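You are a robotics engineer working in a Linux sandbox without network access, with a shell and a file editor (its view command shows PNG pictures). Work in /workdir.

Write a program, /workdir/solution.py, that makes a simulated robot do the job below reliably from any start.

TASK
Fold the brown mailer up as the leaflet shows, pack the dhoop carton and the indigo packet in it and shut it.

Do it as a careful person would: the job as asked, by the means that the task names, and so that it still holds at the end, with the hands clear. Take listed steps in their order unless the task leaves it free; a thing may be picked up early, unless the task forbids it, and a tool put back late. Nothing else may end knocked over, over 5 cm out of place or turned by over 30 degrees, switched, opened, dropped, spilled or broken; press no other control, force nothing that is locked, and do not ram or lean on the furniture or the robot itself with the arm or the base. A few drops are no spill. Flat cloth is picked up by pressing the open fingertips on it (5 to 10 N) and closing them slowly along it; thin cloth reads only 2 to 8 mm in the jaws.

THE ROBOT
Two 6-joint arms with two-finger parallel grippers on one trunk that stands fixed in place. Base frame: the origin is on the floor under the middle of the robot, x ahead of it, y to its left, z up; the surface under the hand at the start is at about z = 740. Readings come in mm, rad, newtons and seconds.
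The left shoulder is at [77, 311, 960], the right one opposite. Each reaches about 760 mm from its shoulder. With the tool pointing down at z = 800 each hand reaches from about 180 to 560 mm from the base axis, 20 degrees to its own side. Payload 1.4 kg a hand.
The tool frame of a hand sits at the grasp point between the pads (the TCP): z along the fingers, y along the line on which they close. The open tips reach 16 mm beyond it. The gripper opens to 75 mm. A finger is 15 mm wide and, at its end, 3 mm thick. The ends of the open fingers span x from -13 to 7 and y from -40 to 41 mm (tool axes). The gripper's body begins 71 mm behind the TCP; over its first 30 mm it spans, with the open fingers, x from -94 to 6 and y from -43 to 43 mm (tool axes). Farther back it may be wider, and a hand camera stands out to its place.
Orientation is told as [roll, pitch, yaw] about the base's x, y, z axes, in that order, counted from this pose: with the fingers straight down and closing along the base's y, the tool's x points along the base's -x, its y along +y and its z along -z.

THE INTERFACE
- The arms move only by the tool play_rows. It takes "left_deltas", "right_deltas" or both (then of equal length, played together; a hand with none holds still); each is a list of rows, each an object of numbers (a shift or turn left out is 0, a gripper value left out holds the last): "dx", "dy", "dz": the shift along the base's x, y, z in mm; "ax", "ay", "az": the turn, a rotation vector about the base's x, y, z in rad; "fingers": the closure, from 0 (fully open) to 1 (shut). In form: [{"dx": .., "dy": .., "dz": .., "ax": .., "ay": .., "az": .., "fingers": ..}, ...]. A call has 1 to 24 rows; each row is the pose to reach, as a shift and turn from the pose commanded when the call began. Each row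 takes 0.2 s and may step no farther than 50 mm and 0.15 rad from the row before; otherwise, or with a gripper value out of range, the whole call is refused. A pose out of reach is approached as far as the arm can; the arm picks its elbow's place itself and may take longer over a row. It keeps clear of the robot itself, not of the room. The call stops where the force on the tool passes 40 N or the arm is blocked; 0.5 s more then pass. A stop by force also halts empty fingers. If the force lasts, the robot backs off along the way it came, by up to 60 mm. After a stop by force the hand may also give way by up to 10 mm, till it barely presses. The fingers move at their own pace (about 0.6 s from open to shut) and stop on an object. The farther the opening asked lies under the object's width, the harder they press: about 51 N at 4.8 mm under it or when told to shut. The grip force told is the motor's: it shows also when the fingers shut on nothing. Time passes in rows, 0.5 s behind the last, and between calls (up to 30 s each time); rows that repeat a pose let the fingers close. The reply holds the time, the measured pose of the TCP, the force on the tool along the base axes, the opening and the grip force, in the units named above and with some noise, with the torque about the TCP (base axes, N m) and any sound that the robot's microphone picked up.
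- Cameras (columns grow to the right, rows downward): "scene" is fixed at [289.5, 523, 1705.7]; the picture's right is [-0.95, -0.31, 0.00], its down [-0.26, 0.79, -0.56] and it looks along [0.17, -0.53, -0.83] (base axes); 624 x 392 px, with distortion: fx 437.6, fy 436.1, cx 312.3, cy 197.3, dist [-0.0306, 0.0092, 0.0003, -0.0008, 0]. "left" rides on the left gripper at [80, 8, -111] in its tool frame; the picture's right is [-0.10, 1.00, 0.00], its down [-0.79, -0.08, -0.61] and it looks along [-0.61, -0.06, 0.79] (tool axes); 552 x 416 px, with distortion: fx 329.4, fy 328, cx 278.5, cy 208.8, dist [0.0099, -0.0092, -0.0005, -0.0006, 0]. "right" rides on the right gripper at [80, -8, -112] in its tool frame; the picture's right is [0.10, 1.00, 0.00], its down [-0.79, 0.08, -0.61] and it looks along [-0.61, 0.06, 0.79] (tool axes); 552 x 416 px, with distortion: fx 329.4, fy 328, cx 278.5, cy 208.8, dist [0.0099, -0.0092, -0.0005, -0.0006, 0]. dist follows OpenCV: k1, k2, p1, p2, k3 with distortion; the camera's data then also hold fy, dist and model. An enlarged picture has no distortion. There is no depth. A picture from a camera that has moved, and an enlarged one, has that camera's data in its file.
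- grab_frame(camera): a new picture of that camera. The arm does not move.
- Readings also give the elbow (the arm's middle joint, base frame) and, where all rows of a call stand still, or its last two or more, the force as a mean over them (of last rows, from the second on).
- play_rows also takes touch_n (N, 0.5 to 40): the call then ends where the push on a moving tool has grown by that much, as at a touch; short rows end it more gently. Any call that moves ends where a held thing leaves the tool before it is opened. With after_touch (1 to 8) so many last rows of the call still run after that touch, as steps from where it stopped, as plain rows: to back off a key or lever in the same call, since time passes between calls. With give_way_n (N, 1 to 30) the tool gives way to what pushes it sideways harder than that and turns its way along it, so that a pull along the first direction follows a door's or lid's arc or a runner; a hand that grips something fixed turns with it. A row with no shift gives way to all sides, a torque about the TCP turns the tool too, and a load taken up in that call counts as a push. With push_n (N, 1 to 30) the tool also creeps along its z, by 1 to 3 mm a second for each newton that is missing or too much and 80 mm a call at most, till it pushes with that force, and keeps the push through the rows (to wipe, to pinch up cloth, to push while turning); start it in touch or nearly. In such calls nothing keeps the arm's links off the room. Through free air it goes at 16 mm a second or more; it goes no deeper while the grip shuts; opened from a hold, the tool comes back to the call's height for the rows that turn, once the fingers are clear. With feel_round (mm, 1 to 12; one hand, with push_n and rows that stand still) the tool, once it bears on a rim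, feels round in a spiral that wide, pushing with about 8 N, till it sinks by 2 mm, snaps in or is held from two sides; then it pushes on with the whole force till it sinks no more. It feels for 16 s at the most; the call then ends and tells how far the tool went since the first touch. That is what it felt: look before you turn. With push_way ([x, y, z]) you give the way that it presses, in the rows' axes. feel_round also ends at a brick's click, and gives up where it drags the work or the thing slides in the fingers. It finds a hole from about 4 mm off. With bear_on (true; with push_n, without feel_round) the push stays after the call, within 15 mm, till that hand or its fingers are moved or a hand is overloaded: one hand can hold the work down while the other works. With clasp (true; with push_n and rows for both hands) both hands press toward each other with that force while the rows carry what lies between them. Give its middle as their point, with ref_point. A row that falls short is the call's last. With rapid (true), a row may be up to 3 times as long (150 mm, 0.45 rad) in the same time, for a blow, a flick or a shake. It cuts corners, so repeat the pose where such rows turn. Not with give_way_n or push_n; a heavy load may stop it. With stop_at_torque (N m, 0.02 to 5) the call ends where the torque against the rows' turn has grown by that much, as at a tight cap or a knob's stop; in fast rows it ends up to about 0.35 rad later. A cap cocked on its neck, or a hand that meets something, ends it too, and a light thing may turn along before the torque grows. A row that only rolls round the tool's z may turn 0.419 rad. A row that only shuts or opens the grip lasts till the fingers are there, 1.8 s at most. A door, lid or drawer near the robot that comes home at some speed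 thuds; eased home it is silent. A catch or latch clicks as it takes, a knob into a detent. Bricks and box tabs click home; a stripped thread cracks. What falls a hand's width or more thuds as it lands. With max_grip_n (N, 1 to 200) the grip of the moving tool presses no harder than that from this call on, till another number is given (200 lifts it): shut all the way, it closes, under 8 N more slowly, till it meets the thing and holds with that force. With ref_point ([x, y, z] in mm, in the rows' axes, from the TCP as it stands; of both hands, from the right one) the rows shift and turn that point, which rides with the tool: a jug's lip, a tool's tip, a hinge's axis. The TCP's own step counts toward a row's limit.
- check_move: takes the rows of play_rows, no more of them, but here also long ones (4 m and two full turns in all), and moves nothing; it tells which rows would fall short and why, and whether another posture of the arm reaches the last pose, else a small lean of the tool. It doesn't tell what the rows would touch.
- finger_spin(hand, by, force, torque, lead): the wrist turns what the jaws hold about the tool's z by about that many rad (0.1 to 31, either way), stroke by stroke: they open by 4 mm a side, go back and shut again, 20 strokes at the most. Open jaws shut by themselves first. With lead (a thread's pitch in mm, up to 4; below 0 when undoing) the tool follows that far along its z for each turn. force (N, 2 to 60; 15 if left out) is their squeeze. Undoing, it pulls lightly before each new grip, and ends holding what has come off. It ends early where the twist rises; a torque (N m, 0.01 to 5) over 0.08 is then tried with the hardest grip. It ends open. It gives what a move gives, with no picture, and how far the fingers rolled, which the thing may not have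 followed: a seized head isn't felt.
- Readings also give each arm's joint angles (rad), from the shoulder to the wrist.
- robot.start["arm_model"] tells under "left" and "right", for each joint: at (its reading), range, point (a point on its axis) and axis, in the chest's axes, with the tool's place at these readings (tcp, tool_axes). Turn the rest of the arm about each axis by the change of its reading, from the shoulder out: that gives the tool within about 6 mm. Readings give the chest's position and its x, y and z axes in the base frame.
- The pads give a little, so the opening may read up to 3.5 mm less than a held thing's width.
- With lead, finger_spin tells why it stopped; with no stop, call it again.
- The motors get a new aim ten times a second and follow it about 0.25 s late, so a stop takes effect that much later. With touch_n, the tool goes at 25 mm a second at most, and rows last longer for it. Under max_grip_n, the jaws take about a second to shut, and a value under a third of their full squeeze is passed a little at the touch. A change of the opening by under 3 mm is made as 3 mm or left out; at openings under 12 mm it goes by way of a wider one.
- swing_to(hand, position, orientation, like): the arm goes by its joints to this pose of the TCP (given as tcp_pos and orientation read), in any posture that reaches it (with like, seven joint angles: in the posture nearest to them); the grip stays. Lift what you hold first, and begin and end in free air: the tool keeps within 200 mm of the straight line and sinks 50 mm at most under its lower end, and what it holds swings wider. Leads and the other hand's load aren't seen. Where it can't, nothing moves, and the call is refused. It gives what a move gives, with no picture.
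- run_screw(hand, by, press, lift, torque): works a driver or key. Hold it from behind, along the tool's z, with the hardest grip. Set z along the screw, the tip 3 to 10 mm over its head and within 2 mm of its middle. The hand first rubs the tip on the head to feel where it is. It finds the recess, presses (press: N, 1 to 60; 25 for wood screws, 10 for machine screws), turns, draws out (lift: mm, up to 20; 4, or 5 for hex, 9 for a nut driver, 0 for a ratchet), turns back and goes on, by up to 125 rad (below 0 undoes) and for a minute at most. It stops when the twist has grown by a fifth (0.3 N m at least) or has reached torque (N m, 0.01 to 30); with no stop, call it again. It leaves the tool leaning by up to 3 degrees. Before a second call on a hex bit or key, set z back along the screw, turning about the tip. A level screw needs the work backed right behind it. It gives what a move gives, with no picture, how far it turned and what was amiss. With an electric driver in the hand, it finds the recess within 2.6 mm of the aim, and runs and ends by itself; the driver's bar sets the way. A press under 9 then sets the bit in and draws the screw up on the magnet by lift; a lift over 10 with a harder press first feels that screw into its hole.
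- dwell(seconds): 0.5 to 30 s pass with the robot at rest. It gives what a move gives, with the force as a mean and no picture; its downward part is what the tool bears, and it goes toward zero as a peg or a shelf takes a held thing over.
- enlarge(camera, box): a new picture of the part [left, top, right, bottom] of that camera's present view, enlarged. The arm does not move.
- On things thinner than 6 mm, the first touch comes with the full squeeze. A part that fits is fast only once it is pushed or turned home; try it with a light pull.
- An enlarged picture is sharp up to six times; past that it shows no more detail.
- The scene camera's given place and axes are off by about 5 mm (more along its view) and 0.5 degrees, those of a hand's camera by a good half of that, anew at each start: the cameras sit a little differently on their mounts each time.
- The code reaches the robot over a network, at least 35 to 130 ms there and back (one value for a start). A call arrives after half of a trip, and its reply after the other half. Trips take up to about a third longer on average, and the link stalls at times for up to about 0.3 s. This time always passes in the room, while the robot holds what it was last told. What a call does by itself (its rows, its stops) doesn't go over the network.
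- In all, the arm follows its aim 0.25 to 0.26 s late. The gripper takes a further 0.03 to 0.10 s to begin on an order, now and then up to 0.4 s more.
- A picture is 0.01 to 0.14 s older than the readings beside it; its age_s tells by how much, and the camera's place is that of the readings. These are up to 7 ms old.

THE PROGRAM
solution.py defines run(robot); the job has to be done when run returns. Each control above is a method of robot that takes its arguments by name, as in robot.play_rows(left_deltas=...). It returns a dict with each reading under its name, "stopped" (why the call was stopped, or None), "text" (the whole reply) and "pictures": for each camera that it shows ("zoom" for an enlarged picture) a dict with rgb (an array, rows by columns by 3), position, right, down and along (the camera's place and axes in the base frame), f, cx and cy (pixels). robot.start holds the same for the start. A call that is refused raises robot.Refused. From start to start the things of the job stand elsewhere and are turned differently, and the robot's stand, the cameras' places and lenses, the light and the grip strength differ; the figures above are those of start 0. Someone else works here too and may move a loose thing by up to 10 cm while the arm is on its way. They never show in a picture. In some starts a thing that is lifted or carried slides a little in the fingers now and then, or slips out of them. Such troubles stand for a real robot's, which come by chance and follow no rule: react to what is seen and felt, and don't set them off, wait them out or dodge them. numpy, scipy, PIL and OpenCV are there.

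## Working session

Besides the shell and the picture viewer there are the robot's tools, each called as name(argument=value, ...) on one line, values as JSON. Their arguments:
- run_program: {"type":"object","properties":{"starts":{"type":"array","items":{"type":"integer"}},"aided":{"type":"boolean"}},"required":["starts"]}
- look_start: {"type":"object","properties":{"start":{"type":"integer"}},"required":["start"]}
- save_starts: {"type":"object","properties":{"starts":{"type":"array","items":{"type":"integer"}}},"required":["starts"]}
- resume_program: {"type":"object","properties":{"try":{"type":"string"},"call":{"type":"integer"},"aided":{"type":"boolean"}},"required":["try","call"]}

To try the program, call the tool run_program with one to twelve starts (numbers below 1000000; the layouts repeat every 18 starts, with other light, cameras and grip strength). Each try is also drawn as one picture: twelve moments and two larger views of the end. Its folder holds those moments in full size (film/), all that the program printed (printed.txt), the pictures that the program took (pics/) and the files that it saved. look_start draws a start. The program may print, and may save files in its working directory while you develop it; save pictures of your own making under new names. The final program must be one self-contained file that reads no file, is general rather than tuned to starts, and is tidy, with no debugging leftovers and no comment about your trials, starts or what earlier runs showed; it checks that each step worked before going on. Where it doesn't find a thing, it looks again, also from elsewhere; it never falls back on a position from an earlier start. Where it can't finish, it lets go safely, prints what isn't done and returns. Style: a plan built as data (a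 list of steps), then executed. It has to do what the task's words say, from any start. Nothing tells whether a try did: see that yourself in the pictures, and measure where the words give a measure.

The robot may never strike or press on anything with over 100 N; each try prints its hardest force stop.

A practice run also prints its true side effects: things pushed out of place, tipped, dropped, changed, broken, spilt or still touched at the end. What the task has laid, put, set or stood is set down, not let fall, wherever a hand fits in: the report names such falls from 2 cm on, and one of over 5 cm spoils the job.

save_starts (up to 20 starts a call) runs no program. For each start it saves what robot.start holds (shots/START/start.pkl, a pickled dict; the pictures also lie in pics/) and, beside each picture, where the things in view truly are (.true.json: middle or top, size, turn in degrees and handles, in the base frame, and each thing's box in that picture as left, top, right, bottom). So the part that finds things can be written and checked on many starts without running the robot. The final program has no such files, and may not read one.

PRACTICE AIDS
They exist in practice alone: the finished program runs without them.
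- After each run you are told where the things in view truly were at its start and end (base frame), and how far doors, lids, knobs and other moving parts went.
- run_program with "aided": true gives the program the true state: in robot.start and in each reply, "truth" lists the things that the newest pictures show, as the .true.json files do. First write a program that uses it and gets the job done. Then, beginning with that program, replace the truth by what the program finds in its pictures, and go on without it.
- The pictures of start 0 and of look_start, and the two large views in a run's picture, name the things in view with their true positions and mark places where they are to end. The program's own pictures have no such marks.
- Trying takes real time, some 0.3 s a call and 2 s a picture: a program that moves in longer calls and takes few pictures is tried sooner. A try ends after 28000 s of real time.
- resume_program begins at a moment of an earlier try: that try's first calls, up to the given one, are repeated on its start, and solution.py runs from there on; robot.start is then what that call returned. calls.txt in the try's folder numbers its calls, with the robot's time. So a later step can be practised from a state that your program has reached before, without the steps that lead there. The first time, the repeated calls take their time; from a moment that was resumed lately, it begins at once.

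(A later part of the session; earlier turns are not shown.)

run_program(starts=[276,277,278,279,280,281,282,283,284,285,286,287])

```text
start 276: the program ran to its end; ended at 851 s after 431 calls; force stops 0; side effects: none; picture: runs/168_start276/film.png
truly, at the start (base frame, mm): brown mailer middle [378.0, -69.0, 741.0], turned -117.0 degrees; dhoop carton middle [303.0, 172.0, 749.0], turned 167.0 degrees; indigo packet middle [615.0, -457.0, 751.0], turned -168.0 degrees; brown mailer front wall middle [298.0, -29.0, 741.0], turned to 0.0 degrees (shut 90.0, open 0.0); brown mailer left front ear middle [351.0, 73.0, 741.0], turned to -0.0 degrees (shut 90.0, open 0.0); brown mailer left outer wall middle [434.0, 44.0, 741.0], turned to -0.0 degrees (shut 90.0, open 0.0); brown mailer right front ear middle [248.0, -133.0, 741.0], turned to -0.0 degrees (shut 90.0, open 0.0); brown mailer left wall top middle [450.0, 76.0, 741.0], turned to 0.0 degrees (shut 90.0, open 0.0); brown mailer left inner wall middle [466.0, 107.0, 741.0], turned to 0.0 degrees (shut 90.0, open 0.0); brown mailer right outer wall middle [322.0, -182.0, 741.0], turned to -0.0 degrees (shut 90.0, open 0.0); brown mailer left back ear middle [508.0, -5.0, 741.0], turned to 0.0 degrees (shut 90.0, open 0.0); brown mailer back wall middle [458.0, -109.0, 741.0], turned to -0.0 degrees (shut 90.0, open 0.0); brown mailer right wall top middle [306.0, -214.0, 741.0], turned to 0.0 degrees (shut 90.0, open 0.0); brown mailer right back ear middle [405.0, -211.0, 741.0], turned to 0.0 degrees (shut 90.0, open 0.0); brown mailer right inner wall middle [290.0, -245.0, 741.0], turned to 0.0 degrees (shut 90.0, open 0.0); brown mailer left lid wing middle [583.0, -53.0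, 741.0], turned to 0.0 degrees (shut 90.0, open 0.0)
truly, at the end (base frame, mm): brown mailer middle [443.0, -14.0, 741.0], turned -91.0 degrees; brown mailer right wall top middle [442.0, -105.0, 807.0], turned to 88.5 degrees (shut 90.0, open 0.0); brown mailer left wall top middle [444.0, 76.0, 807.0], turned to 87.1 degrees (shut 90.0, open 0.0); brown mailer right lid wing middle [444.0, -94.0, 780.0], turned to 95.1 degrees (shut 90.0, open 0.0); brown mailer left lid wing middle [445.0, 65.0, 780.0], turned to 95.2 degrees (shut 90.0, open 0.0); brown mailer lid middle [444.0, -14.0, 804.0], turned to 91.3 degrees (shut 90.0, open 0.0); brown mailer right front ear middle [411.0, -104.0, 773.0], turned to 89.5 degrees (shut 90.0, open 0.0); brown mailer right inner wall middle [442.0, -101.0, 775.0], turned to 90.9 degrees (shut 90.0, open 0.0); brown mailer right outer wall middle [442.0, -108.0, 774.0], turned to 89.6 degrees (shut 90.0, open 0.0); brown mailer left inner wall middle [444.0, 72.0, 775.0], turned to 92.3 degrees (shut 90.0, open 0.0); brown mailer left front ear middle [413.0, 76.0, 773.0], turned to 89.5 degrees (shut 90.0, open 0.0); brown mailer left outer wall middle [444.0, 79.0, 774.0], turned to 89.6 degrees (shut 90.0, open 0.0); brown mailer front wall middle [386.0, -14.0, 774.0], turned to 89.2 degrees (shut 90.0, open 0.0); brown mailer tuck flap middle [389.0, -14.0, 773.0], turned to 88.3 degrees (shut 90.0, open 0.0); brown mailer back wall middle [499.0, -15.0, 774.0], turned to 91.1 degrees (shut 90.0, open 0.0); mailer leaflet middle [781.0, -21.0, 873.0], turned -94.0 degrees
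truly, parts that move: brown mailer front wall turns from 90 (shut) to 0 (open) degrees: 0 at the start, -1.1 to 139.6 on the way, 89.2 at the end; brown mailer left front ear turns from 90 (shut) to 0 (open) degrees: -0 at the start, -6.7 to 144.9 on the way, 89.5 at the end; brown mailer left outer wall turns from 90 (shut) to 0 (open) degrees: -0 at the start, -5.4 to 90.4 on the way, 89.6 at the end; brown mailer right front ear turns from 90 (shut) to 0 (open) degrees: -0 at the start, -6.7 to 145.4 on the way, 89.5 at the end; brown mailer left wall top turns from 90 (shut) to 0 (open) degrees: 0 at the start, 0 to 90.1 on the way, 87.1 at the end; brown mailer left inner wall turns from 90 (shut) to 0 (open) degrees: 0 at the start, 0 to 106.6 on the way, 92.3 at the end; brown mailer right outer wall turns from 90 (shut) to 0 (open) degrees: -0 at the start, -5.4 to 90.5 on the way, 89.6 at the end; brown mailer left back ear turns from 90 (shut) to 0 (open) degrees: 0 at the start, -17.4 to 144.7 on the way, 89.5 at the end
the dhoop carton does not show squarely between the fingers

start 277: the program ran to its end; ended at 797 s after 411 calls; force stops 0; side effects: none; picture: runs/168_start277/film.png
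truly, at the start (base frame, mm): brown mailer middle [373.0, -28.0, 741.0], turned -92.0 degrees; dhoop carton middle [501.0, 294.0, 749.0], turned 176.0 degrees; brown mailer inside top [377.0, -28.0, 743.0], turned -92.0 degrees; indigo packet middle [449.0, -332.0, 751.0], turned 78.0 degrees; brown mailer left front ear middle [289.0, 90.0, 741.0], turned to -0.0 degrees (shut 90.0, open 0.0); brown mailer left outer wall middle [377.0, 98.0, 741.0], turned to -0.0 degrees (shut 90.0, open 0.0); brown mailer left wall top middle [378.0, 134.0, 741.0], turned to 0.0 degrees (shut 90.0, open 0.0); brown mailer left inner wall middle [379.0, 169.0, 741.0], turned to 0.0 degrees (shut 90.0, open 0.0); brown mailer front wall middle [284.0, -25.0, 741.0], turned to 0.0 degrees (shut 90.0, open 0.0); brown mailer left back ear middle [464.0, 84.0, 741.0], turned to 0.0 degrees (shut 90.0, open 0.0); brown mailer back wall middle [462.0, -31.0, 741.0], turned to -0.0 degrees (shut 90.0, open 0.0); brown mailer left lid wing middle [553.0, 72.0, 741.0], turned to 0.0 degrees (shut 90.0, open 0.0); brown mailer right front ear middle [281.0, -140.0, 741.0], turned to -0.0 degrees (shut 90.0, open 0.0); brown mailer right outer wall middle [369.0, -154.0, 741.0], turned to -0.0 degrees (shut 90.0, open 0.0); brown mailer lid middle [549.0, -34.0, 741.0], turned to -0.0 degrees (shut 90.0, open 0.0); brown mailer right back ear middle [457.0, -146.0, 741.0], turned to 0.0 degrees (shut 90.0, open 0.0)
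truly, at the end (base frame, mm): brown mailer middle [443.0, -4.0, 741.0], turned -84.0 degrees; brown mailer right wall top middle [453.0, -93.0, 807.0], turned to 88.9 degrees (shut 90.0, open 0.0); brown mailer left wall top middle [432.0, 86.0, 807.0], turned to 88.5 degrees (shut 90.0, open 0.0); brown mailer right lid wing middle [453.0, -83.0, 780.0], turned to 95.1 degrees (shut 90.0, open 0.0); brown mailer lid middle [443.0, -4.0, 804.0], turned to 91.3 degrees (shut 90.0, open 0.0); brown mailer left lid wing middle [435.0, 75.0, 780.0], turned to 96.7 degrees (shut 90.0, open 0.0); brown mailer right front ear middle [421.0, -97.0, 773.0], turned to 89.5 degrees (shut 90.0, open 0.0); brown mailer right inner wall middle [452.0, -90.0, 775.0], turned to 90.5 degrees (shut 90.0, open 0.0); brown mailer right outer wall middle [453.0, -97.0, 774.0], turned to 89.6 degrees (shut 90.0, open 0.0); brown mailer left outer wall middle [432.0, 89.0, 774.0], turned to 89.6 degrees (shut 90.0, open 0.0); brown mailer left inner wall middle [433.0, 82.0, 775.0], turned to 90.9 degrees (shut 90.0, open 0.0); brown mailer left front ear middle [401.0, 82.0, 773.0], turned to 89.5 degrees (shut 90.0, open 0.0); brown mailer front wall middle [386.0, -10.0, 774.0], turned to 89.2 degrees (shut 90.0, open 0.0); brown mailer tuck flap middle [389.0, -10.0, 773.0], turned to 88.3 degrees (shut 90.0, open 0.0); brown mailer back wall middle [498.0, 2.0, 774.0], turned to 91.1 degrees (shut 90.0, open 0.0); mailer leaflet middle [771.0, 61.0, 873.0], turned -92.0 degrees
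truly, parts that move: brown mailer left front ear turns from 90 (shut) to 0 (open) degrees: -0 at the start, -6.7 to 145 on the way, 89.5 at the end; brown mailer left outer wall turns from 90 (shut) to 0 (open) degrees: -0 at the start, -4.7 to 90.5 on the way, 89.6 at the end; brown mailer left wall top turns from 90 (shut) to 0 (open) degrees: 0 at the start, -0.2 to 97.9 on the way, 88.5 at the end; brown mailer left inner wall turns from 90 (shut) to 0 (open) degrees: 0 at the start, 0 to 111 on the way, 90.9 at the end; brown mailer front wall turns from 90 (shut) to 0 (open) degrees: 0 at the start, -1.1 to 139.6 on the way, 89.2 at the end; brown mailer left back ear turns from 90 (shut) to 0 (open) degrees: 0 at the start, -14.9 to 144.8 on the way, 89.5 at the end; brown mailer back wall turns from 90 (shut) to 0 (open) degrees: -0 at the start, -0.1 to 143.3 on the way, 91.1 at the end; brown mailer left lid wing turns from 90 (shut) to 0 (open) degrees: 0 at the start, -3.1 to 146.9 on the way, 96.7 at the end

start 278: the program ran to its end; ended at 835 s after 419 calls; force stops 0; side effects: none; picture: runs/168_start278/film.png
truly, at the start (base frame, mm): brown mailer middle [393.0, 162.0, 741.0], turned -66.0 degrees; dhoop carton middle [454.0, 437.0, 749.0], turned -128.0 degrees; brown mailer inside top [396.0, 163.0, 743.0], turned -66.0 degrees; indigo packet middle [619.0, -247.0, 751.0], turned -129.0 degrees; brown mailer left outer wall middle [341.0, 277.0, 741.0], turned to -0.0 degrees (shut 90.0, open 0.0); brown mailer left wall top middle [326.0, 309.0, 741.0], turned to 0.0 degrees (shut 90.0, open 0.0); brown mailer left inner wall middle [312.0, 342.0, 741.0], turned to 0.0 degrees (shut 90.0, open 0.0); brown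 mailer left front ear middle [265.0, 231.0, 741.0], turned to -0.0 degrees (shut 90.0, open 0.0); brown mailer left back ear middle [425.0, 303.0, 741.0], turned to 0.0 degrees (shut 90.0, open 0.0); brown mailer front wall middle [312.0, 125.0, 741.0], turned to 0.0 degrees (shut 90.0, open 0.0); brown mailer back wall middle [474.0, 198.0, 741.0], turned to -0.0 degrees (shut 90.0, open 0.0); brown mailer left lid wing middle [510.0, 331.0, 741.0], turned to 0.0 degrees (shut 90.0, open 0.0); brown mailer lid middle [553.0, 234.0, 741.0], turned to -0.0 degrees (shut 90.0, open 0.0); brown mailer right outer wall middle [444.0, 47.0, 741.0], turned to -0.0 degrees (shut 90.0, open 0.0); brown mailer right front ear middle [360.0, 21.0, 741.0], turned to -0.0 degrees (shut 90.0, open 0.0); brown mailer right back ear middle [520.0, 93.0, 741.0], turned to 0.0 degrees (shut 90.0, open 0.0)
truly, at the end (base frame, mm): brown mailer middle [436.0, -11.0, 741.0], turned -90.0 degrees; brown mailer left wall top middle [437.0, 79.0, 807.0], turned to 89.2 degrees (shut 90.0, open 0.0); brown mailer right wall top middle [436.0, -101.0, 807.0], turned to 88.7 degrees (shut 90.0, open 0.0); brown mailer left lid wing middle [438.0, 68.0, 780.0], turned to 96.5 degrees (shut 90.0, open 0.0); brown mailer right lid wing middle [437.0, -91.0, 780.0], turned to 94.4 degrees (shut 90.0, open 0.0); brown mailer left front ear middle [405.0, 79.0, 773.0], turned to 89.5 degrees (shut 90.0, open 0.0); brown mailer left inner wall middle [437.0, 75.0, 775.0], turned to 90.2 degrees (shut 90.0, open 0.0); brown mailer left outer wall middle [437.0, 82.0, 774.0], turned to 89.6 degrees (shut 90.0, open 0.0); brown mailer lid middle [437.0, -11.0, 804.0], turned to 91.3 degrees (shut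 90.0, open 0.0); brown mailer right front ear middle [404.0, -101.0, 773.0], turned to 89.5 degrees (shut 90.0, open 0.0); brown mailer right inner wall middle [436.0, -98.0, 775.0], turned to 90.6 degrees (shut 90.0, open 0.0); brown mailer right outer wall middle [436.0, -105.0, 774.0], turned to 89.6 degrees (shut 90.0, open 0.0); brown mailer front wall middle [379.0, -11.0, 774.0], turned to 89.2 degrees (shut 90.0, open 0.0); brown mailer tuck flap middle [382.0, -11.0, 773.0], turned to 88.3 degrees (shut 90.0, open 0.0); brown mailer back wall middle [492.0, -12.0, 774.0], turned to 91.1 degrees (shut 90.0, open 0.0); mailer leaflet middle [837.0, 177.0, 873.0], turned -92.0 degrees
truly, parts that move: brown mailer left outer wall turns from 90 (shut) to 0 (open) degrees: -0 at the start, -5.5 to 90.4 on the way, 89.6 at the end; brown mailer left wall top turns from 90 (shut) to 0 (open) degrees: 0 at the start, 0 to 97.9 on the way, 89.2 at the end; brown mailer left inner wall turns from 90 (shut) to 0 (open) degrees: 0 at the start, 0 to 104.6 on the way, 90.2 at the end; brown mailer left front ear turns from 90 (shut) to 0 (open) degrees: -0 at the start, -6.7 to 144.6 on the way, 89.5 at the end; brown mailer left back ear turns from 90 (shut) to 0 (open) degrees: 0 at the start, -13.2 to 145 on the way, 89.5 at the end; brown mailer front wall turns from 90 (shut) to 0 (open) degrees: 0 at the start, -1.1 to 139.5 on the way, 89.2 at the end; brown mailer back wall turns from 90 (shut) to 0 (open) degrees: -0 at the start, -0 to 142.4 on the way, 91.1 at the end; brown mailer left lid wing turns from 90 (shut) to 0 (open) degrees: 0 at the start, -3.5 to 146.6 on the way, 96.5 at the end

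start 279: the program ran to its end; ended at 833 s after 438 calls; force stops 0; side effects: none; picture: runs/168_start279/film.png
truly, at the start (base frame, mm): brown mailer middle [350.0, 30.0, 741.0], turned -109.0 degrees; dhoop carton middle [233.0, 365.0, 749.0], turned 153.0 degrees; brown mailer inside top [354.0, 29.0, 743.0], turned -109.0 degrees; indigo packet middle [222.0, -254.0, 751.0], turned 40.0 degrees; brown mailer right front ear middle [229.0, -50.0, 741.0], turned to -0.0 degrees (shut 90.0, open 0.0); brown mailer right outer wall middle [308.0, -89.0, 741.0], turned to -0.0 degrees (shut 90.0, open 0.0); brown mailer left inner wall middle [415.0, 216.0, 741.0], turned to 0.0 degrees (shut 90.0, open 0.0); brown mailer right wall top middle [297.0, -123.0, 741.0], turned to 0.0 degrees (shut 90.0, open 0.0); brown mailer left wall top middle [403.0, 183.0, 741.0], turned to 0.0 degrees (shut 90.0, open 0.0); brown mailer right inner wall middle [285.0, -156.0, 741.0], turned to 0.0 degrees (shut 90.0, open 0.0); brown mailer front wall middle [266.0, 59.0, 741.0], turned to 0.0 degrees (shut 90.0, open 0.0); brown mailer left front ear middle [305.0, 168.0, 741.0], turned to -0.0 degrees (shut 90.0, open 0.0); brown mailer left outer wall middle [391.0, 149.0, 741.0], turned to -0.0 degrees (shut 90.0, open 0.0); brown mailer right back ear middle [395.0, -107.0, 741.0], turned to 0.0 degrees (shut 90.0, open 0.0); brown mailer back wall middle [434.0, 1.0, 741.0], turned to -0.0 degrees (shut 90.0, open 0.0); brown mailer left back ear middle [470.0, 110.0, 741.0], turned to 0.0 degrees (shut 90.0, open 0.0)
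truly, at the end (base frame, mm): brown mailer middle [430.0, -10.0, 741.0], turned -89.0 degrees; brown mailer left wall top middle [429.0, 80.0, 807.0], turned to 88.5 degrees (shut 90.0, open 0.0); brown mailer right wall top middle [432.0, -101.0, 807.0], turned to 88.8 degrees (shut 90.0, open 0.0); brown mailer left lid wing middle [430.0, 69.0, 780.0], turned to 96.6 degrees (shut 90.0, open 0.0); brown mailer right lid wing middle [433.0, -90.0, 780.0], turned to 94.9 degrees (shut 90.0, open 0.0); brown mailer lid middle [430.0, -10.0, 804.0], turned to 91.3 degrees (shut 90.0, open 0.0); brown mailer left inner wall middle [429.0, 76.0, 775.0], turned to 90.9 degrees (shut 90.0, open 0.0); brown mailer left outer wall middle [429.0, 83.0, 774.0], turned to 89.6 degrees (shut 90.0, open 0.0); brown mailer left front ear middle [397.0, 79.0, 773.0], turned to 89.5 degrees (shut 90.0, open 0.0); brown mailer right front ear middle [400.0, -101.0, 773.0], turned to 89.5 degrees (shut 90.0, open 0.0); brown mailer right inner wall middle [432.0, -97.0, 775.0], turned to 90.6 degrees (shut 90.0, open 0.0); brown mailer right outer wall middle [432.0, -104.0, 774.0], turned to 89.6 degrees (shut 90.0, open 0.0); brown mailer front wall middle [373.0, -11.0, 774.0], turned to 89.3 degrees (shut 90.0, open 0.0); brown mailer tuck flap middle [376.0, -11.0, 773.0], turned to 88.3 degrees (shut 90.0, open 0.0); brown mailer back wall middle [486.0, -10.0, 774.0], turned to 91.1 degrees (shut 90.0, open 0.0); mailer leaflet middle [743.0, -83.0, 873.0], turned -89.0 degrees
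truly, parts that move: brown mailer right front ear turns from 90 (shut) to 0 (open) degrees: -0 at the start, -5.7 to 145.3 on the way, 89.5 at the end; brown mailer right outer wall turns from 90 (shut) to 0 (open) degrees: -0 at the start, -5.4 to 90.4 on the way, 89.6 at the end; brown mailer left inner wall turns from 90 (shut) to 0 (open) degrees: 0 at the start, 0 to 104.1 on the way, 90.9 at the end; brown mailer right wall top turns from 90 (shut) to 0 (open) degrees: 0 at the start, 0 to 92 on the way, 88.8 at the end; brown mailer left wall top turns from 90 (shut) to 0 (open) degrees: 0 at the start, 0 to 94.3 on the way, 88.5 at the end; brown mailer right inner wall turns from 90 (shut) to 0 (open) degrees: 0 at the start, 0 to 111.1 on the way, 90.6 at the end; brown mailer front wall turns from 90 (shut) to 0 (open) degrees: 0 at the start, -1.5 to 138.7 on the way, 89.3 at the end; brown mailer left front ear turns from 90 (shut) to 0 (open) degrees: -0 at the start, -5.7 to 144.8 on the way, 89.5 at the end

start 280: the program ran to its end; ended at 826 s after 413 calls; force stops 0; side effects: none; picture: runs/168_start280/film.png
truly, at the start (base frame, mm): brown mailer middle [333.0, -95.0, 741.0], turned -120.0 degrees; dhoop carton middle [526.0, 168.0, 749.0], turned -130.0 degrees; brown mailer inside top [337.0, -97.0, 743.0], turned -120.0 degrees; indigo packet middle [453.0, -432.0, 751.0], turned 76.0 degrees; brown mailer right inner wall middle [235.0, -266.0, 741.0], turned to 0.0 degrees (shut 90.0, open 0.0); brown mailer right wall top middle [252.0, -236.0, 741.0], turned to 0.0 degrees (shut 90.0, open 0.0); brown mailer right back ear middle [352.0, -239.0, 741.0], turned to 0.0 degrees (shut 90.0, open 0.0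); brown mailer right outer wall middle [270.0, -205.0, 741.0], turned to -0.0 degrees (shut 90.0, open 0.0); brown mailer left inner wall middle [432.0, 75.0, 741.0], turned to 0.0 degrees (shut 90.0, open 0.0); brown mailer right lid wing middle [433.0, -276.0, 741.0], turned to 0.0 degrees (shut 90.0, open 0.0); brown mailer left front ear middle [315.0, 48.0, 741.0], turned to -0.0 degrees (shut 90.0, open 0.0); brown mailer left wall top middle [414.0, 45.0, 741.0], turned to 0.0 degrees (shut 90.0, open 0.0); brown mailer right front ear middle [200.0, -151.0, 741.0], turned to -0.0 degrees (shut 90.0, open 0.0)
truly, at the end (base frame, mm): brown mailer middle [460.0, -13.0, 741.0], turned -80.0 degrees; brown mailer left wall top middle [444.0, 76.0, 807.0], turned to 86.8 degrees (shut 90.0, open 0.0); brown mailer right wall top middle [476.0, -101.0, 807.0], turned to 89.2 degrees (shut 90.0, open 0.0); brown mailer right lid wing middle [476.0, -91.0, 780.0], turned to 93.6 degrees (shut 90.0, open 0.0); brown mailer lid middle [460.0, -12.0, 804.0], turned to 91.3 degrees (shut 90.0, open 0.0); brown mailer left lid wing middle [447.0, 66.0, 780.0], turned to 96.3 degrees (shut 90.0, open 0.0); brown mailer right front ear middle [445.0, -107.0, 773.0], turned to 89.5 degrees (shut 90.0, open 0.0); brown mailer left inner wall middle [444.0, 72.0, 775.0], turned to 92.6 degrees (shut 90.0, open 0.0); brown mailer right inner wall middle [476.0, -97.0, 775.0], turned to 90.2 degrees (shut 90.0, open 0.0); brown mailer left outer wall middle [443.0, 79.0, 774.0], turned to 89.6 degrees (shut 90.0, open 0.0); brown mailer right outer wall middle [477.0, -105.0, 774.0], turned to 89.6 degrees (shut 90.0, open 0.0); brown mailer left front ear middle [412.0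, 70.0, 773.0], turned to 89.5 degrees (shut 90.0, open 0.0); brown mailer front wall middle [404.0, -23.0, 774.0], turned to 89.2 degrees (shut 90.0, open 0.0); brown mailer tuck flap middle [407.0, -22.0, 773.0], turned to 88.3 degrees (shut 90.0, open 0.0); brown mailer back wall middle [515.0, -2.0, 774.0], turned to 91.1 degrees (shut 90.0, open 0.0); mailer leaflet middle [772.0, -6.0, 873.0], turned -90.0 degrees
truly, parts that move: brown mailer right inner wall turns from 90 (shut) to 0 (open) degrees: 0 at the start, 0 to 108.1 on the way, 90.2 at the end; brown mailer right wall top turns from 90 (shut) to 0 (open) degrees: 0 at the start, 0 to 90.4 on the way, 89.2 at the end; brown mailer right back ear turns from 90 (shut) to 0 (open) degrees: 0 at the start, -13.9 to 144.5 on the way, 89.5 at the end; brown mailer right outer wall turns from 90 (shut) to 0 (open) degrees: -0 at the start, -4.8 to 90.4 on the way, 89.6 at the end; brown mailer left inner wall turns from 90 (shut) to 0 (open) degrees: 0 at the start, 0 to 106.2 on the way, 92.6 at the end; brown mailer right lid wing turns from 90 (shut) to 0 (open) degrees: 0 at the start, -2.5 to 153.7 on the way, 93.6 at the end; brown mailer left front ear turns from 90 (shut) to 0 (open) degrees: -0 at the start, -6.3 to 144.9 on the way, 89.5 at the end; brown mailer left wall top turns from 90 (shut) to 0 (open) degrees: 0 at the start, 0 to 90.2 on the way, 86.8 at the end

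start 281: the program ran to its end; ended at 832 s after 424 calls; force stops 0; side effects: none; picture: runs/168_start281/film.png
truly, at the start (base frame, mm): brown mailer middle [275.0, -99.0, 741.0], turned -75.0 degrees; dhoop carton middle [391.0, 204.0, 749.0], turned -109.0 degrees; brown mailer inside top [278.0, -98.0, 743.0], turned -75.0 degrees; indigo packet middle [533.0, -332.0, 751.0], turned 0.0 degrees; brown mailer left back ear middle [329.0, 35.0, 741.0], turned to 0.0 degrees (shut 90.0, open 0.0); brown mailer left wall top middle [232.0, 57.0, 741.0], turned to 0.0 degrees (shut 90.0, open 0.0); brown mailer left lid wing middle [417.0, 50.0, 741.0], turned to 0.0 degrees (shut 90.0, open 0.0); brown mailer left inner wall middle [222.0, 91.0, 741.0], turned to 0.0 degrees (shut 90.0, open 0.0); brown mailer left outer wall middle [241.0, 22.0, 741.0], turned to -0.0 degrees (shut 90.0, open 0.0); brown mailer right wall top middle [317.0, -255.0, 741.0], turned to 0.0 degrees (shut 90.0, open 0.0); brown mailer right outer wall middle [308.0, -221.0, 741.0], turned to -0.0 degrees (shut 90.0, open 0.0); brown mailer right inner wall middle [327.0, -289.0, 741.0], turned to 0.0 degrees (shut 90.0, open 0.0); brown mailer back wall middle [361.0, -75.0, 741.0], turned to -0.0 degrees (shut 90.0, open 0.0); brown mailer right back ear middle [389.0, -187.0, 741.0], turned to 0.0 degrees (shut 90.0, open 0.0); brown mailer right front ear middle [220.0, -233.0, 741.0], turned to -0.0 degrees (shut 90.0, open 0.0); brown mailer lid middle [445.0, -52.0, 741.0], turned to -0.0 degrees (shut 90.0, open 0.0)
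truly, at the end (base frame, mm): brown mailer middle [453.0, -6.0, 741.0], turned -92.0 degrees; brown mailer right wall top middle [450.0, -97.0, 807.0], turned to 89.2 degrees (shut 90.0, open 0.0); brown mailer left wall top middle [455.0, 84.0, 807.0], turned to 86.3 degrees (shut 90.0, open 0.0); brown mailer right lid wing middle [451.0, -86.0, 780.0], turned to 95.3 degrees (shut 90.0, open 0.0); brown mailer lid middle [453.0, -6.0, 804.0], turned to 91.2 degrees (shut 90.0, open 0.0); brown mailer right inner wall middle [450.0, -93.0, 775.0], turned to 90.2 degrees (shut 90.0, open 0.0); brown mailer right outer wall middle [450.0, -100.0, 774.0], turned to 89.6 degrees (shut 90.0, open 0.0); brown mailer right front ear middle [418.0, -96.0, 773.0], turned to 89.5 degrees (shut 90.0, open 0.0); brown mailer left lid wing middle [456.0, 73.0, 780.0], turned to 95.6 degrees (shut 90.0, open 0.0); brown mailer left front ear middle [423.0, 85.0, 773.0], turned to 89.5 degrees (shut 90.0, open 0.0); brown mailer left inner wall middle [455.0, 80.0, 775.0], turned to 93.1 degrees (shut 90.0, open 0.0); brown mailer left outer wall middle [455.0, 87.0, 774.0], turned to 89.6 degrees (shut 90.0, open 0.0); brown mailer front wall middle [396.0, -5.0, 774.0], turned to 89.2 degrees (shut 90.0, open 0.0); brown mailer tuck flap middle [399.0, -5.0, 773.0], turned to 88.4 degrees (shut 90.0, open 0.0); brown mailer back wall middle [508.0, -8.0, 774.0], turned to 91.2 degrees (shut 90.0, open 0.0); mailer leaflet middle [714.0, -17.0, 873.0], turned -82.0 degrees
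truly, parts that move: brown mailer left back ear turns from 90 (shut) to 0 (open) degrees: 0 at the start, -17.8 to 144.8 on the way, 89.5 at the end; brown mailer left wall top turns from 90 (shut) to 0 (open) degrees: 0 at the start, 0 to 89.9 on the way, 86.3 at the end; brown mailer left lid wing turns from 90 (shut) to 0 (open) degrees: 0 at the start, -3.9 to 145.6 on the way, 95.6 at the end; brown mailer left inner wall turns from 90 (shut) to 0 (open) degrees: 0 at the start, 0 to 110.8 on the way, 93.1 at the end; brown mailer left outer wall turns from 90 (shut) to 0 (open) degrees: -0 at the start, -3.5 to 90.4 on the way, 89.6 at the end; brown mailer right wall top turns from 90 (shut) to 0 (open) degrees: 0 at the start, 0 to 96.1 on the way, 89.2 at the end; brown mailer right outer wall turns from 90 (shut) to 0 (open) degrees: -0 at the start, -4.6 to 90.5 on the way, 89.6 at the end; brown mailer right inner wall turns from 90 (shut) to 0 (open) degrees: 0 at the start, 0 to 107.5 on the way, 90.2 at the end
the dhoop carton does not show squarely between the fingers

start 282: the program ran to its end; ended at 856 s after 422 calls; force stops 0; side effects: none; picture: runs/168_start282/film.png
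truly, at the start (base frame, mm): brown mailer middle [395.0, 157.0, 741.0], turned -59.0 degrees; dhoop carton middle [453.0, 440.0, 749.0], turned -148.0 degrees; brown mailer inside top [398.0, 159.0, 743.0], turned -59.0 degrees; indigo packet middle [617.0, -163.0, 751.0], turned -72.0 degrees; brown mailer left inner wall middle [293.0, 326.0, 741.0], turned to 0.0 degrees (shut 90.0, open 0.0); brown mailer left wall top middle [311.0, 296.0, 741.0], turned to 0.0 degrees (shut 90.0, open 0.0); brown mailer left outer wall middle [330.0, 265.0, 741.0], turned to -0.0 degrees (shut 90.0, open 0.0); brown mailer left back ear middle [410.0, 301.0, 741.0], turned to 0.0 degrees (shut 90.0, open 0.0); yellow t-shirt middle [444.0, -760.0, 742.0], its own corners (two of the hem, then the upper outer ends) [[239.0, -911.0, 742.0], [240.0, -610.0, 743.0], [546.0, -530.0, 743.0], [546.0, -991.0, 743.0]], the middle of its top edge [625.0, -760.0, 742.0], 100% lying open; brown mailer left front ear middle [260.0, 211.0, 741.0], turned to -0.0 degrees (shut 90.0, open 0.0); brown mailer left lid wing middle [491.0, 339.0, 741.0], turned to 0.0 degrees (shut 90.0, open 0.0)
truly, at the end (base frame, mm): brown mailer middle [442.0, 5.0, 741.0], turned -88.0 degrees; brown mailer left wall top middle [439.0, 95.0, 807.0], turned to 87.3 degrees (shut 90.0, open 0.0); brown mailer right wall top middle [445.0, -85.0, 807.0], turned to 89.3 degrees (shut 90.0, open 0.0); brown mailer left lid wing middle [440.0, 84.0, 780.0], turned to 97.0 degrees (shut 90.0, open 0.0); brown mailer right lid wing middle [446.0, -75.0, 780.0], turned to 94.9 degrees (shut 90.0, open 0.0); brown mailer left inner wall middle [439.0, 92.0, 775.0], turned to 92.0 degrees (shut 90.0, open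 0.0); brown mailer left front ear middle [407.0, 94.0, 773.0], turned to 89.5 degrees (shut 90.0, open 0.0); brown mailer left outer wall middle [439.0, 99.0, 774.0], turned to 89.6 degrees (shut 90.0, open 0.0); brown mailer lid middle [442.0, 5.0, 804.0], turned to 91.3 degrees (shut 90.0, open 0.0); brown mailer right front ear middle [413.0, -86.0, 773.0], turned to 89.5 degrees (shut 90.0, open 0.0); brown mailer right inner wall middle [445.0, -81.0, 775.0], turned to 90.0 degrees (shut 90.0, open 0.0); brown mailer right outer wall middle [445.0, -88.0, 774.0], turned to 89.6 degrees (shut 90.0, open 0.0); brown mailer front wall middle [385.0, 3.0, 774.0], turned to 89.2 degrees (shut 90.0, open 0.0); brown mailer tuck flap middle [388.0, 3.0, 773.0], turned to 88.3 degrees (shut 90.0, open 0.0); brown mailer back wall middle [498.0, 7.0, 774.0], turned to 91.1 degrees (shut 90.0, open 0.0); mailer leaflet middle [785.0, 109.0, 873.0], turned -91.0 degrees
truly, parts that move: brown mailer left inner wall turns from 90 (shut) to 0 (open) degrees: 0 at the start, 0 to 107.8 on the way, 92 at the end; brown mailer left wall top turns from 90 (shut) to 0 (open) degrees: 0 at the start, -1.3 to 90.9 on the way, 87.3 at the end; brown mailer left outer wall turns from 90 (shut) to 0 (open) degrees: -0 at the start, -5.8 to 90.5 on the way, 89.6 at the end; brown mailer left back ear turns from 90 (shut) to 0 (open) degrees: 0 at the start, -13.7 to 145.1 on the way, 89.5 at the end; brown mailer left front ear turns from 90 (shut) to 0 (open) degrees: -0 at the start, -6.2 to 145.2 on the way, 89.5 at the end; brown mailer left lid wing turns from 90 (shut) to 0 (open) degrees: 0 at the start, -4.8 to 155.5 on the way, 97 at the end; brown mailer front wall turns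 from 90 (shut) to 0 (open) degrees: 0 at the start, -1.2 to 139 on the way, 89.2 at the end; brown mailer right front ear turns from 90 (shut) to 0 (open) degrees: -0 at the start, -6.2 to 145.3 on the way, 89.5 at the end

start 283: the program ran to its end; ended at 821 s after 417 calls; force stops 0; side effects: none; picture: runs/168_start283/film.png
truly, at the start (base frame, mm): brown mailer middle [398.0, 63.0, 741.0], turned -79.0 degrees; dhoop carton middle [610.0, 297.0, 749.0], turned -57.0 degrees; brown mailer inside top [402.0, 63.0, 743.0], turned -79.0 degrees; indigo packet middle [539.0, -246.0, 751.0], turned -125.0 degrees; brown mailer left inner wall middle [360.0, 256.0, 741.0], turned to 0.0 degrees (shut 90.0, open 0.0); brown mailer left wall top middle [367.0, 221.0, 741.0], turned to 0.0 degrees (shut 90.0, open 0.0); brown mailer right inner wall middle [437.0, -131.0, 741.0], turned to 0.0 degrees (shut 90.0, open 0.0); brown mailer left outer wall middle [374.0, 186.0, 741.0], turned to -0.0 degrees (shut 90.0, open 0.0); yellow t-shirt middle [494.0, -760.0, 742.0], its own corners (two of the hem, then the upper outer ends) [[289.0, -911.0, 742.0], [290.0, -610.0, 743.0], [596.0, -530.0, 743.0], [596.0, -991.0, 743.0]], the middle of its top edge [675.0, -760.0, 742.0], 100% lying open; brown mailer right wall top middle [430.0, -96.0, 741.0], turned to 0.0 degrees (shut 90.0, open 0.0); brown mailer right front ear middle [335.0, -67.0, 741.0], turned to -0.0 degrees (shut 90.0, open 0.0); brown mailer left back ear middle [462.0, 193.0, 741.0], turned to 0.0 degrees (shut 90.0, open 0.0); brown mailer left front ear middle [290.0, 158.0, 741.0], turned to -0.0 degrees (shut 90.0, open 0.0)
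truly, at the end (base frame, mm): brown mailer middle [426.0, -12.0, 741.0], turned -91.0 degrees; brown mailer left wall top middle [428.0, 78.0, 807.0], turned to 88.8 degrees (shut 90.0, open 0.0); brown mailer right wall top middle [424.0, -102.0, 807.0], turned to 89.0 degrees (shut 90.0, open 0.0); brown mailer left lid wing middle [429.0, 67.0, 780.0], turned to 96.3 degrees (shut 90.0, open 0.0); brown mailer right lid wing middle [426.0, -92.0, 780.0], turned to 94.6 degrees (shut 90.0, open 0.0); brown mailer left front ear middle [396.0, 79.0, 773.0], turned to 89.5 degrees (shut 90.0, open 0.0); brown mailer left inner wall middle [428.0, 75.0, 775.0], turned to 90.5 degrees (shut 90.0, open 0.0); brown mailer left outer wall middle [428.0, 82.0, 774.0], turned to 89.6 degrees (shut 90.0, open 0.0); brown mailer lid middle [427.0, -12.0, 804.0], turned to 91.3 degrees (shut 90.0, open 0.0); brown mailer right front ear middle [392.0, -101.0, 773.0], turned to 89.5 degrees (shut 90.0, open 0.0); brown mailer right inner wall middle [424.0, -98.0, 775.0], turned to 90.3 degrees (shut 90.0, open 0.0); brown mailer right outer wall middle [424.0, -105.0, 774.0], turned to 89.6 degrees (shut 90.0, open 0.0); brown mailer front wall middle [369.0, -11.0, 774.0], turned to 89.3 degrees (shut 90.0, open 0.0); brown mailer tuck flap middle [372.0, -11.0, 773.0], turned to 88.3 degrees (shut 90.0, open 0.0); brown mailer back wall middle [482.0, -13.0, 774.0], turned to 91.1 degrees (shut 90.0, open 0.0); mailer leaflet middle [820.0, 130.0, 873.0], turned -85.0 degrees
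truly, parts that move: brown mailer left inner wall turns from 90 (shut) to 0 (open) degrees: 0 at the start, 0 to 105.4 on the way, 90.5 at the end; brown mailer left wall top turns from 90 (shut) to 0 (open) degrees: 0 at the start, -0.5 to 97.5 on the way, 88.8 at the end; brown mailer right inner wall turns from 90 (shut) to 0 (open) degrees: 0 at the start, 0 to 105.1 on the way, 90.3 at the end; brown mailer left outer wall turns from 90 (shut) to 0 (open) degrees: -0 at the start, -5.1 to 90.5 on the way, 89.6 at the end; brown mailer right wall top turns from 90 (shut) to 0 (open) degrees: 0 at the start, -0.6 to 94.7 on the way, 89 at the end; brown mailer right front ear turns from 90 (shut) to 0 (open) degrees: -0 at the start, -6.7 to 145.5 on the way, 89.5 at the end; brown mailer left back ear turns from 90 (shut) to 0 (open) degrees: 0 at the start, -12.7 to 144.4 on the way, 89.5 at the end; brown mailer left front ear turns from 90 (shut) to 0 (open) degrees: -0 at the start, -6.7 to 145 on the way, 89.5 at the end

start 284: the program ran to its end; ended at 765 s after 395 calls; force stops 0; side effects: none; picture: runs/168_start284/film.png
truly, at the start (base frame, mm): brown mailer middle [315.0, 0.0, 741.0], turned -69.0 degrees; dhoop carton middle [534.0, 259.0, 749.0], turned -6.0 degrees; brown mailer inside top [319.0, 1.0, 743.0], turned -69.0 degrees; indigo packet middle [491.0, -297.0, 751.0], turned -77.0 degrees; yellow t-shirt middle [444.0, -810.0, 742.0], its own corners (two of the hem, then the upper outer ends) [[239.0, -961.0, 742.0], [240.0, -660.0, 743.0], [546.0, -580.0, 743.0], [546.0, -1041.0, 743.0]], the middle of its top edge [624.0, -810.0, 742.0], 100% lying open; brown mailer left inner wall middle [245.0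, 184.0, 741.0], turned to 0.0 degrees (shut 90.0, open 0.0); brown mailer right inner wall middle [386.0, -184.0, 741.0], turned to 0.0 degrees (shut 90.0, open 0.0); brown mailer left lid wing middle [442.0, 162.0, 741.0], turned to 0.0 degrees (shut 90.0, open 0.0); brown mailer left wall top middle [257.0, 151.0, 741.0], turned to 0.0 degrees (shut 90.0, open 0.0); brown mailer left back ear middle [356.0, 139.0, 741.0], turned to 0.0 degrees (shut 90.0, open 0.0); brown mailer right wall top middle [373.0, -151.0, 741.0], turned to 0.0 degrees (shut 90.0, open 0.0)
truly, at the end (base frame, mm): brown mailer middle [433.0, -5.0, 741.0], turned -90.0 degrees; brown mailer right wall top middle [433.0, -96.0, 807.0], turned to 88.9 degrees (shut 90.0, open 0.0); brown mailer left wall top middle [433.0, 85.0, 807.0], turned to 88.3 degrees (shut 90.0, open 0.0); brown mailer right lid wing middle [435.0, -85.0, 780.0], turned to 94.7 degrees (shut 90.0, open 0.0); brown mailer left lid wing middle [435.0, 74.0, 780.0], turned to 97.2 degrees (shut 90.0, open 0.0); brown mailer lid middle [434.0, -5.0, 804.0], turned to 91.3 degrees (shut 90.0, open 0.0); brown mailer right inner wall middle [433.0, -92.0, 775.0], turned to 90.4 degrees (shut 90.0, open 0.0); brown mailer right front ear middle [402.0, -96.0, 773.0], turned to 89.5 degrees (shut 90.0, open 0.0); brown mailer left inner wall middle [433.0, 81.0, 775.0], turned to 91.0 degrees (shut 90.0, open 0.0); brown mailer right outer wall middle [433.0, -99.0, 774.0], turned to 89.6 degrees (shut 90.0, open 0.0); brown mailer left outer wall middle [433.0, 88.0, 774.0], turned to 89.6 degrees (shut 90.0, open 0.0); brown mailer left front ear middle [402.0, 85.0, 773.0], turned to 89.5 degrees (shut 90.0, open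 0.0); brown mailer front wall middle [376.0, -5.0, 774.0], turned to 89.3 degrees (shut 90.0, open 0.0); brown mailer tuck flap middle [380.0, -5.0, 773.0], turned to 88.3 degrees (shut 90.0, open 0.0); brown mailer back wall middle [489.0, -5.0, 774.0], turned to 91.1 degrees (shut 90.0, open 0.0); mailer leaflet middle [769.0, -29.0, 873.0], turned -89.0 degrees
truly, parts that move: brown mailer left inner wall turns from 90 (shut) to 0 (open) degrees: 0 at the start, 0 to 109.9 on the way, 91 at the end; brown mailer right inner wall turns from 90 (shut) to 0 (open) degrees: 0 at the start, 0 to 110.4 on the way, 90.4 at the end; brown mailer left lid wing turns from 90 (shut) to 0 (open) degrees: 0 at the start, -3.9 to 154.3 on the way, 97.2 at the end; brown mailer left wall top turns from 90 (shut) to 0 (open) degrees: 0 at the start, -0.9 to 97.1 on the way, 88.3 at the end; brown mailer left back ear turns from 90 (shut) to 0 (open) degrees: 0 at the start, -14.3 to 144.7 on the way, 89.5 at the end; brown mailer right wall top turns from 90 (shut) to 0 (open) degrees: 0 at the start, 0 to 90.1 on the way, 88.9 at the end; brown mailer left outer wall turns from 90 (shut) to 0 (open) degrees: -0 at the start, -5 to 90.7 on the way, 89.6 at the end; brown mailer back wall turns from 90 (shut) to 0 (open) degrees: -0 at the start, -0 to 143 on the way, 91.1 at the end

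start 285: the program ran to its end; ended at 807 s after 400 calls; force stops 0; side effects: none; picture: runs/168_start285/film.png
truly, at the start (base frame, mm): brown mailer middle [327.0, 25.0, 741.0], turned -65.0 degrees; dhoop carton middle [308.0, 367.0, 749.0], turned 95.0 degrees; brown mailer inside top [331.0, 27.0, 743.0], turned -65.0 degrees; indigo packet middle [534.0, -221.0, 751.0], turned -108.0 degrees; brown mailer left back ear middle [359.0, 166.0, 741.0], turned to 0.0 degrees (shut 90.0, open 0.0); brown mailer left wall top middle [260.0, 173.0, 741.0], turned to 0.0 degrees (shut 90.0, open 0.0); brown mailer left inner wall middle [245.0, 205.0, 741.0], turned to 0.0 degrees (shut 90.0, open 0.0); brown mailer left outer wall middle [275.0, 140.0, 741.0], turned to -0.0 degrees (shut 90.0, open 0.0); brown mailer left lid wing middle [444.0, 195.0, 741.0], turned to 0.0 degrees (shut 90.0, open 0.0); brown mailer back wall middle [408.0, 62.0, 741.0], turned to -0.0 degrees (shut 90.0, open 0.0); brown mailer left front ear middle [200.0, 94.0, 741.0], turned to -0.0 degrees (shut 90.0, open 0.0); brown mailer lid middle [488.0, 99.0, 741.0], turned to -0.0 degrees (shut 90.0, open 0.0); brown mailer front wall middle [247.0, -11.0, 741.0], turned to 0.0 degrees (shut 90.0, open 0.0); brown mailer tuck flap middle [564.0, 133.0, 741.0], turned to -0.0 degrees (shut 90.0, open 0.0); brown mailer right back ear middle [455.0, -43.0, 741.0], turned to 0.0 degrees (shut 90.0, open 0.0); brown mailer right lid wing middle [532.0, 2.0, 741.0], turned to 0.0 degrees (shut 90.0, open 0.0)
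truly, at the end (base frame, mm): brown mailer middle [435.0, -2.0, 741.0], turned -89.0 degrees; brown mailer left wall top middle [433.0, 88.0, 807.0], turned to 88.7 degrees (shut 90.0, open 0.0); brown mailer right wall top middle [436.0, -92.0, 807.0], turned to 88.3 degrees (shut 90.0, open 0.0); brown mailer left lid wing middle [435.0, 77.0, 780.0], turned to 96.8 degrees (shut 90.0, open 0.0); brown mailer right lid wing middle [437.0, -82.0, 780.0], turned to 95.3 degrees (shut 90.0, open 0.0); brown mailer lid middle [435.0, -2.0, 804.0], turned to 91.3 degrees (shut 90.0, open 0.0); brown mailer left inner wall middle [433.0, 84.0, 775.0], turned to 90.7 degrees (shut 90.0, open 0.0); brown mailer left front ear middle [401.0, 87.0, 773.0], turned to 89.5 degrees (shut 90.0, open 0.0); brown mailer left outer wall middle [433.0, 91.0, 774.0], turned to 89.6 degrees (shut 90.0, open 0.0); brown mailer right front ear middle [404.0, -93.0, 773.0], turned to 89.5 degrees (shut 90.0, open 0.0); brown mailer right inner wall middle [436.0, -89.0, 775.0], turned to 91.1 degrees (shut 90.0, open 0.0); brown mailer right outer wall middle [436.0, -96.0, 774.0], turned to 89.6 degrees (shut 90.0, open 0.0); brown mailer front wall middle [378.0, -3.0, 774.0], turned to 89.2 degrees (shut 90.0, open 0.0); brown mailer tuck flap middle [381.0, -3.0, 773.0], turned to 88.3 degrees (shut 90.0, open 0.0); brown mailer back wall middle [491.0, -1.0, 774.0], turned to 91.1 degrees (shut 90.0, open 0.0); mailer leaflet middle [784.0, 35.0, 873.0], turned -89.0 degrees
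truly, parts that move: brown mailer left back ear turns from 90 (shut) to 0 (open) degrees: 0 at the start, -16.8 to 145 on the way, 89.5 at the end; brown mailer left wall top turns from 90 (shut) to 0 (open) degrees: 0 at the start, -0.1 to 91.3 on the way, 88.7 at the end; brown mailer left inner wall turns from 90 (shut) to 0 (open) degrees: 0 at the start, 0 to 111.2 on the way, 90.7 at the end; brown mailer left outer wall turns from 90 (shut) to 0 (open) degrees: -0 at the start, -5.2 to 90.5 on the way, 89.6 at the end; brown mailer left lid wing turns from 90 (shut) to 0 (open) degrees: 0 at the start, -3.5 to 154.4 on the way, 96.8 at the end; brown mailer back wall turns from 90 (shut) to 0 (open) degrees: -0 at the start, -0 to 143.7 on the way, 91.1 at the end; brown mailer left front ear turns from 90 (shut) to 0 (open) degrees: -0 at the start, -6.1 to 144.8 on the way, 89.5 at the end; brown mailer lid turns from 90 (shut) to 0 (open) degrees: -0 at the start, -73.4 to 91.3 on the way, 91.3 at the end

start 286: the program ran to its end; ended at 869 s after 444 calls; force stops 0; side effects: none; picture: runs/168_start286/film.png
truly, at the start (base frame, mm): brown mailer middle [361.0, -9.0, 741.0], turned -59.0 degrees; dhoop carton middle [348.0, 294.0, 749.0], turned -9.0 degrees; brown mailer inside top [364.0, -7.0, 743.0], turned -59.0 degrees; indigo packet middle [407.0, -253.0, 751.0], turned -74.0 degrees; brown mailer right front ear middle [345.0, -153.0, 741.0], turned to -0.0 degrees (shut 90.0, open 0.0); brown mailer left back ear middle [377.0, 135.0, 741.0], turned to 0.0 degrees (shut 90.0, open 0.0); brown mailer left outer wall middle [296.0, 99.0, 741.0], turned to -0.0 degrees (shut 90.0, open 0.0); brown mailer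 right outer wall middle [426.0, -117.0, 741.0], turned to -0.0 degrees (shut 90.0, open 0.0); brown mailer left wall top middle [277.0, 130.0, 741.0], turned to 0.0 degrees (shut 90.0, open 0.0); brown mailer right wall top middle [445.0, -148.0, 741.0], turned to 0.0 degrees (shut 90.0, open 0.0); brown mailer left lid wing middle [458.0, 173.0, 741.0], turned to 0.0 degrees (shut 90.0, open 0.0); brown mailer left inner wall middle [259.0, 160.0, 741.0], turned to 0.0 degrees (shut 90.0, open 0.0); brown mailer right inner wall middle [463.0, -178.0, 741.0], turned to 0.0 degrees (shut 90.0, open 0.0); brown mailer front wall middle [285.0, -55.0, 741.0], turned to 0.0 degrees (shut 90.0, open 0.0); brown mailer back wall middle [437.0, 37.0, 741.0], turned to -0.0 degrees (shut 90.0, open 0.0); brown mailer lid middle [512.0, 82.0, 741.0], turned to -0.0 degrees (shut 90.0, open 0.0)
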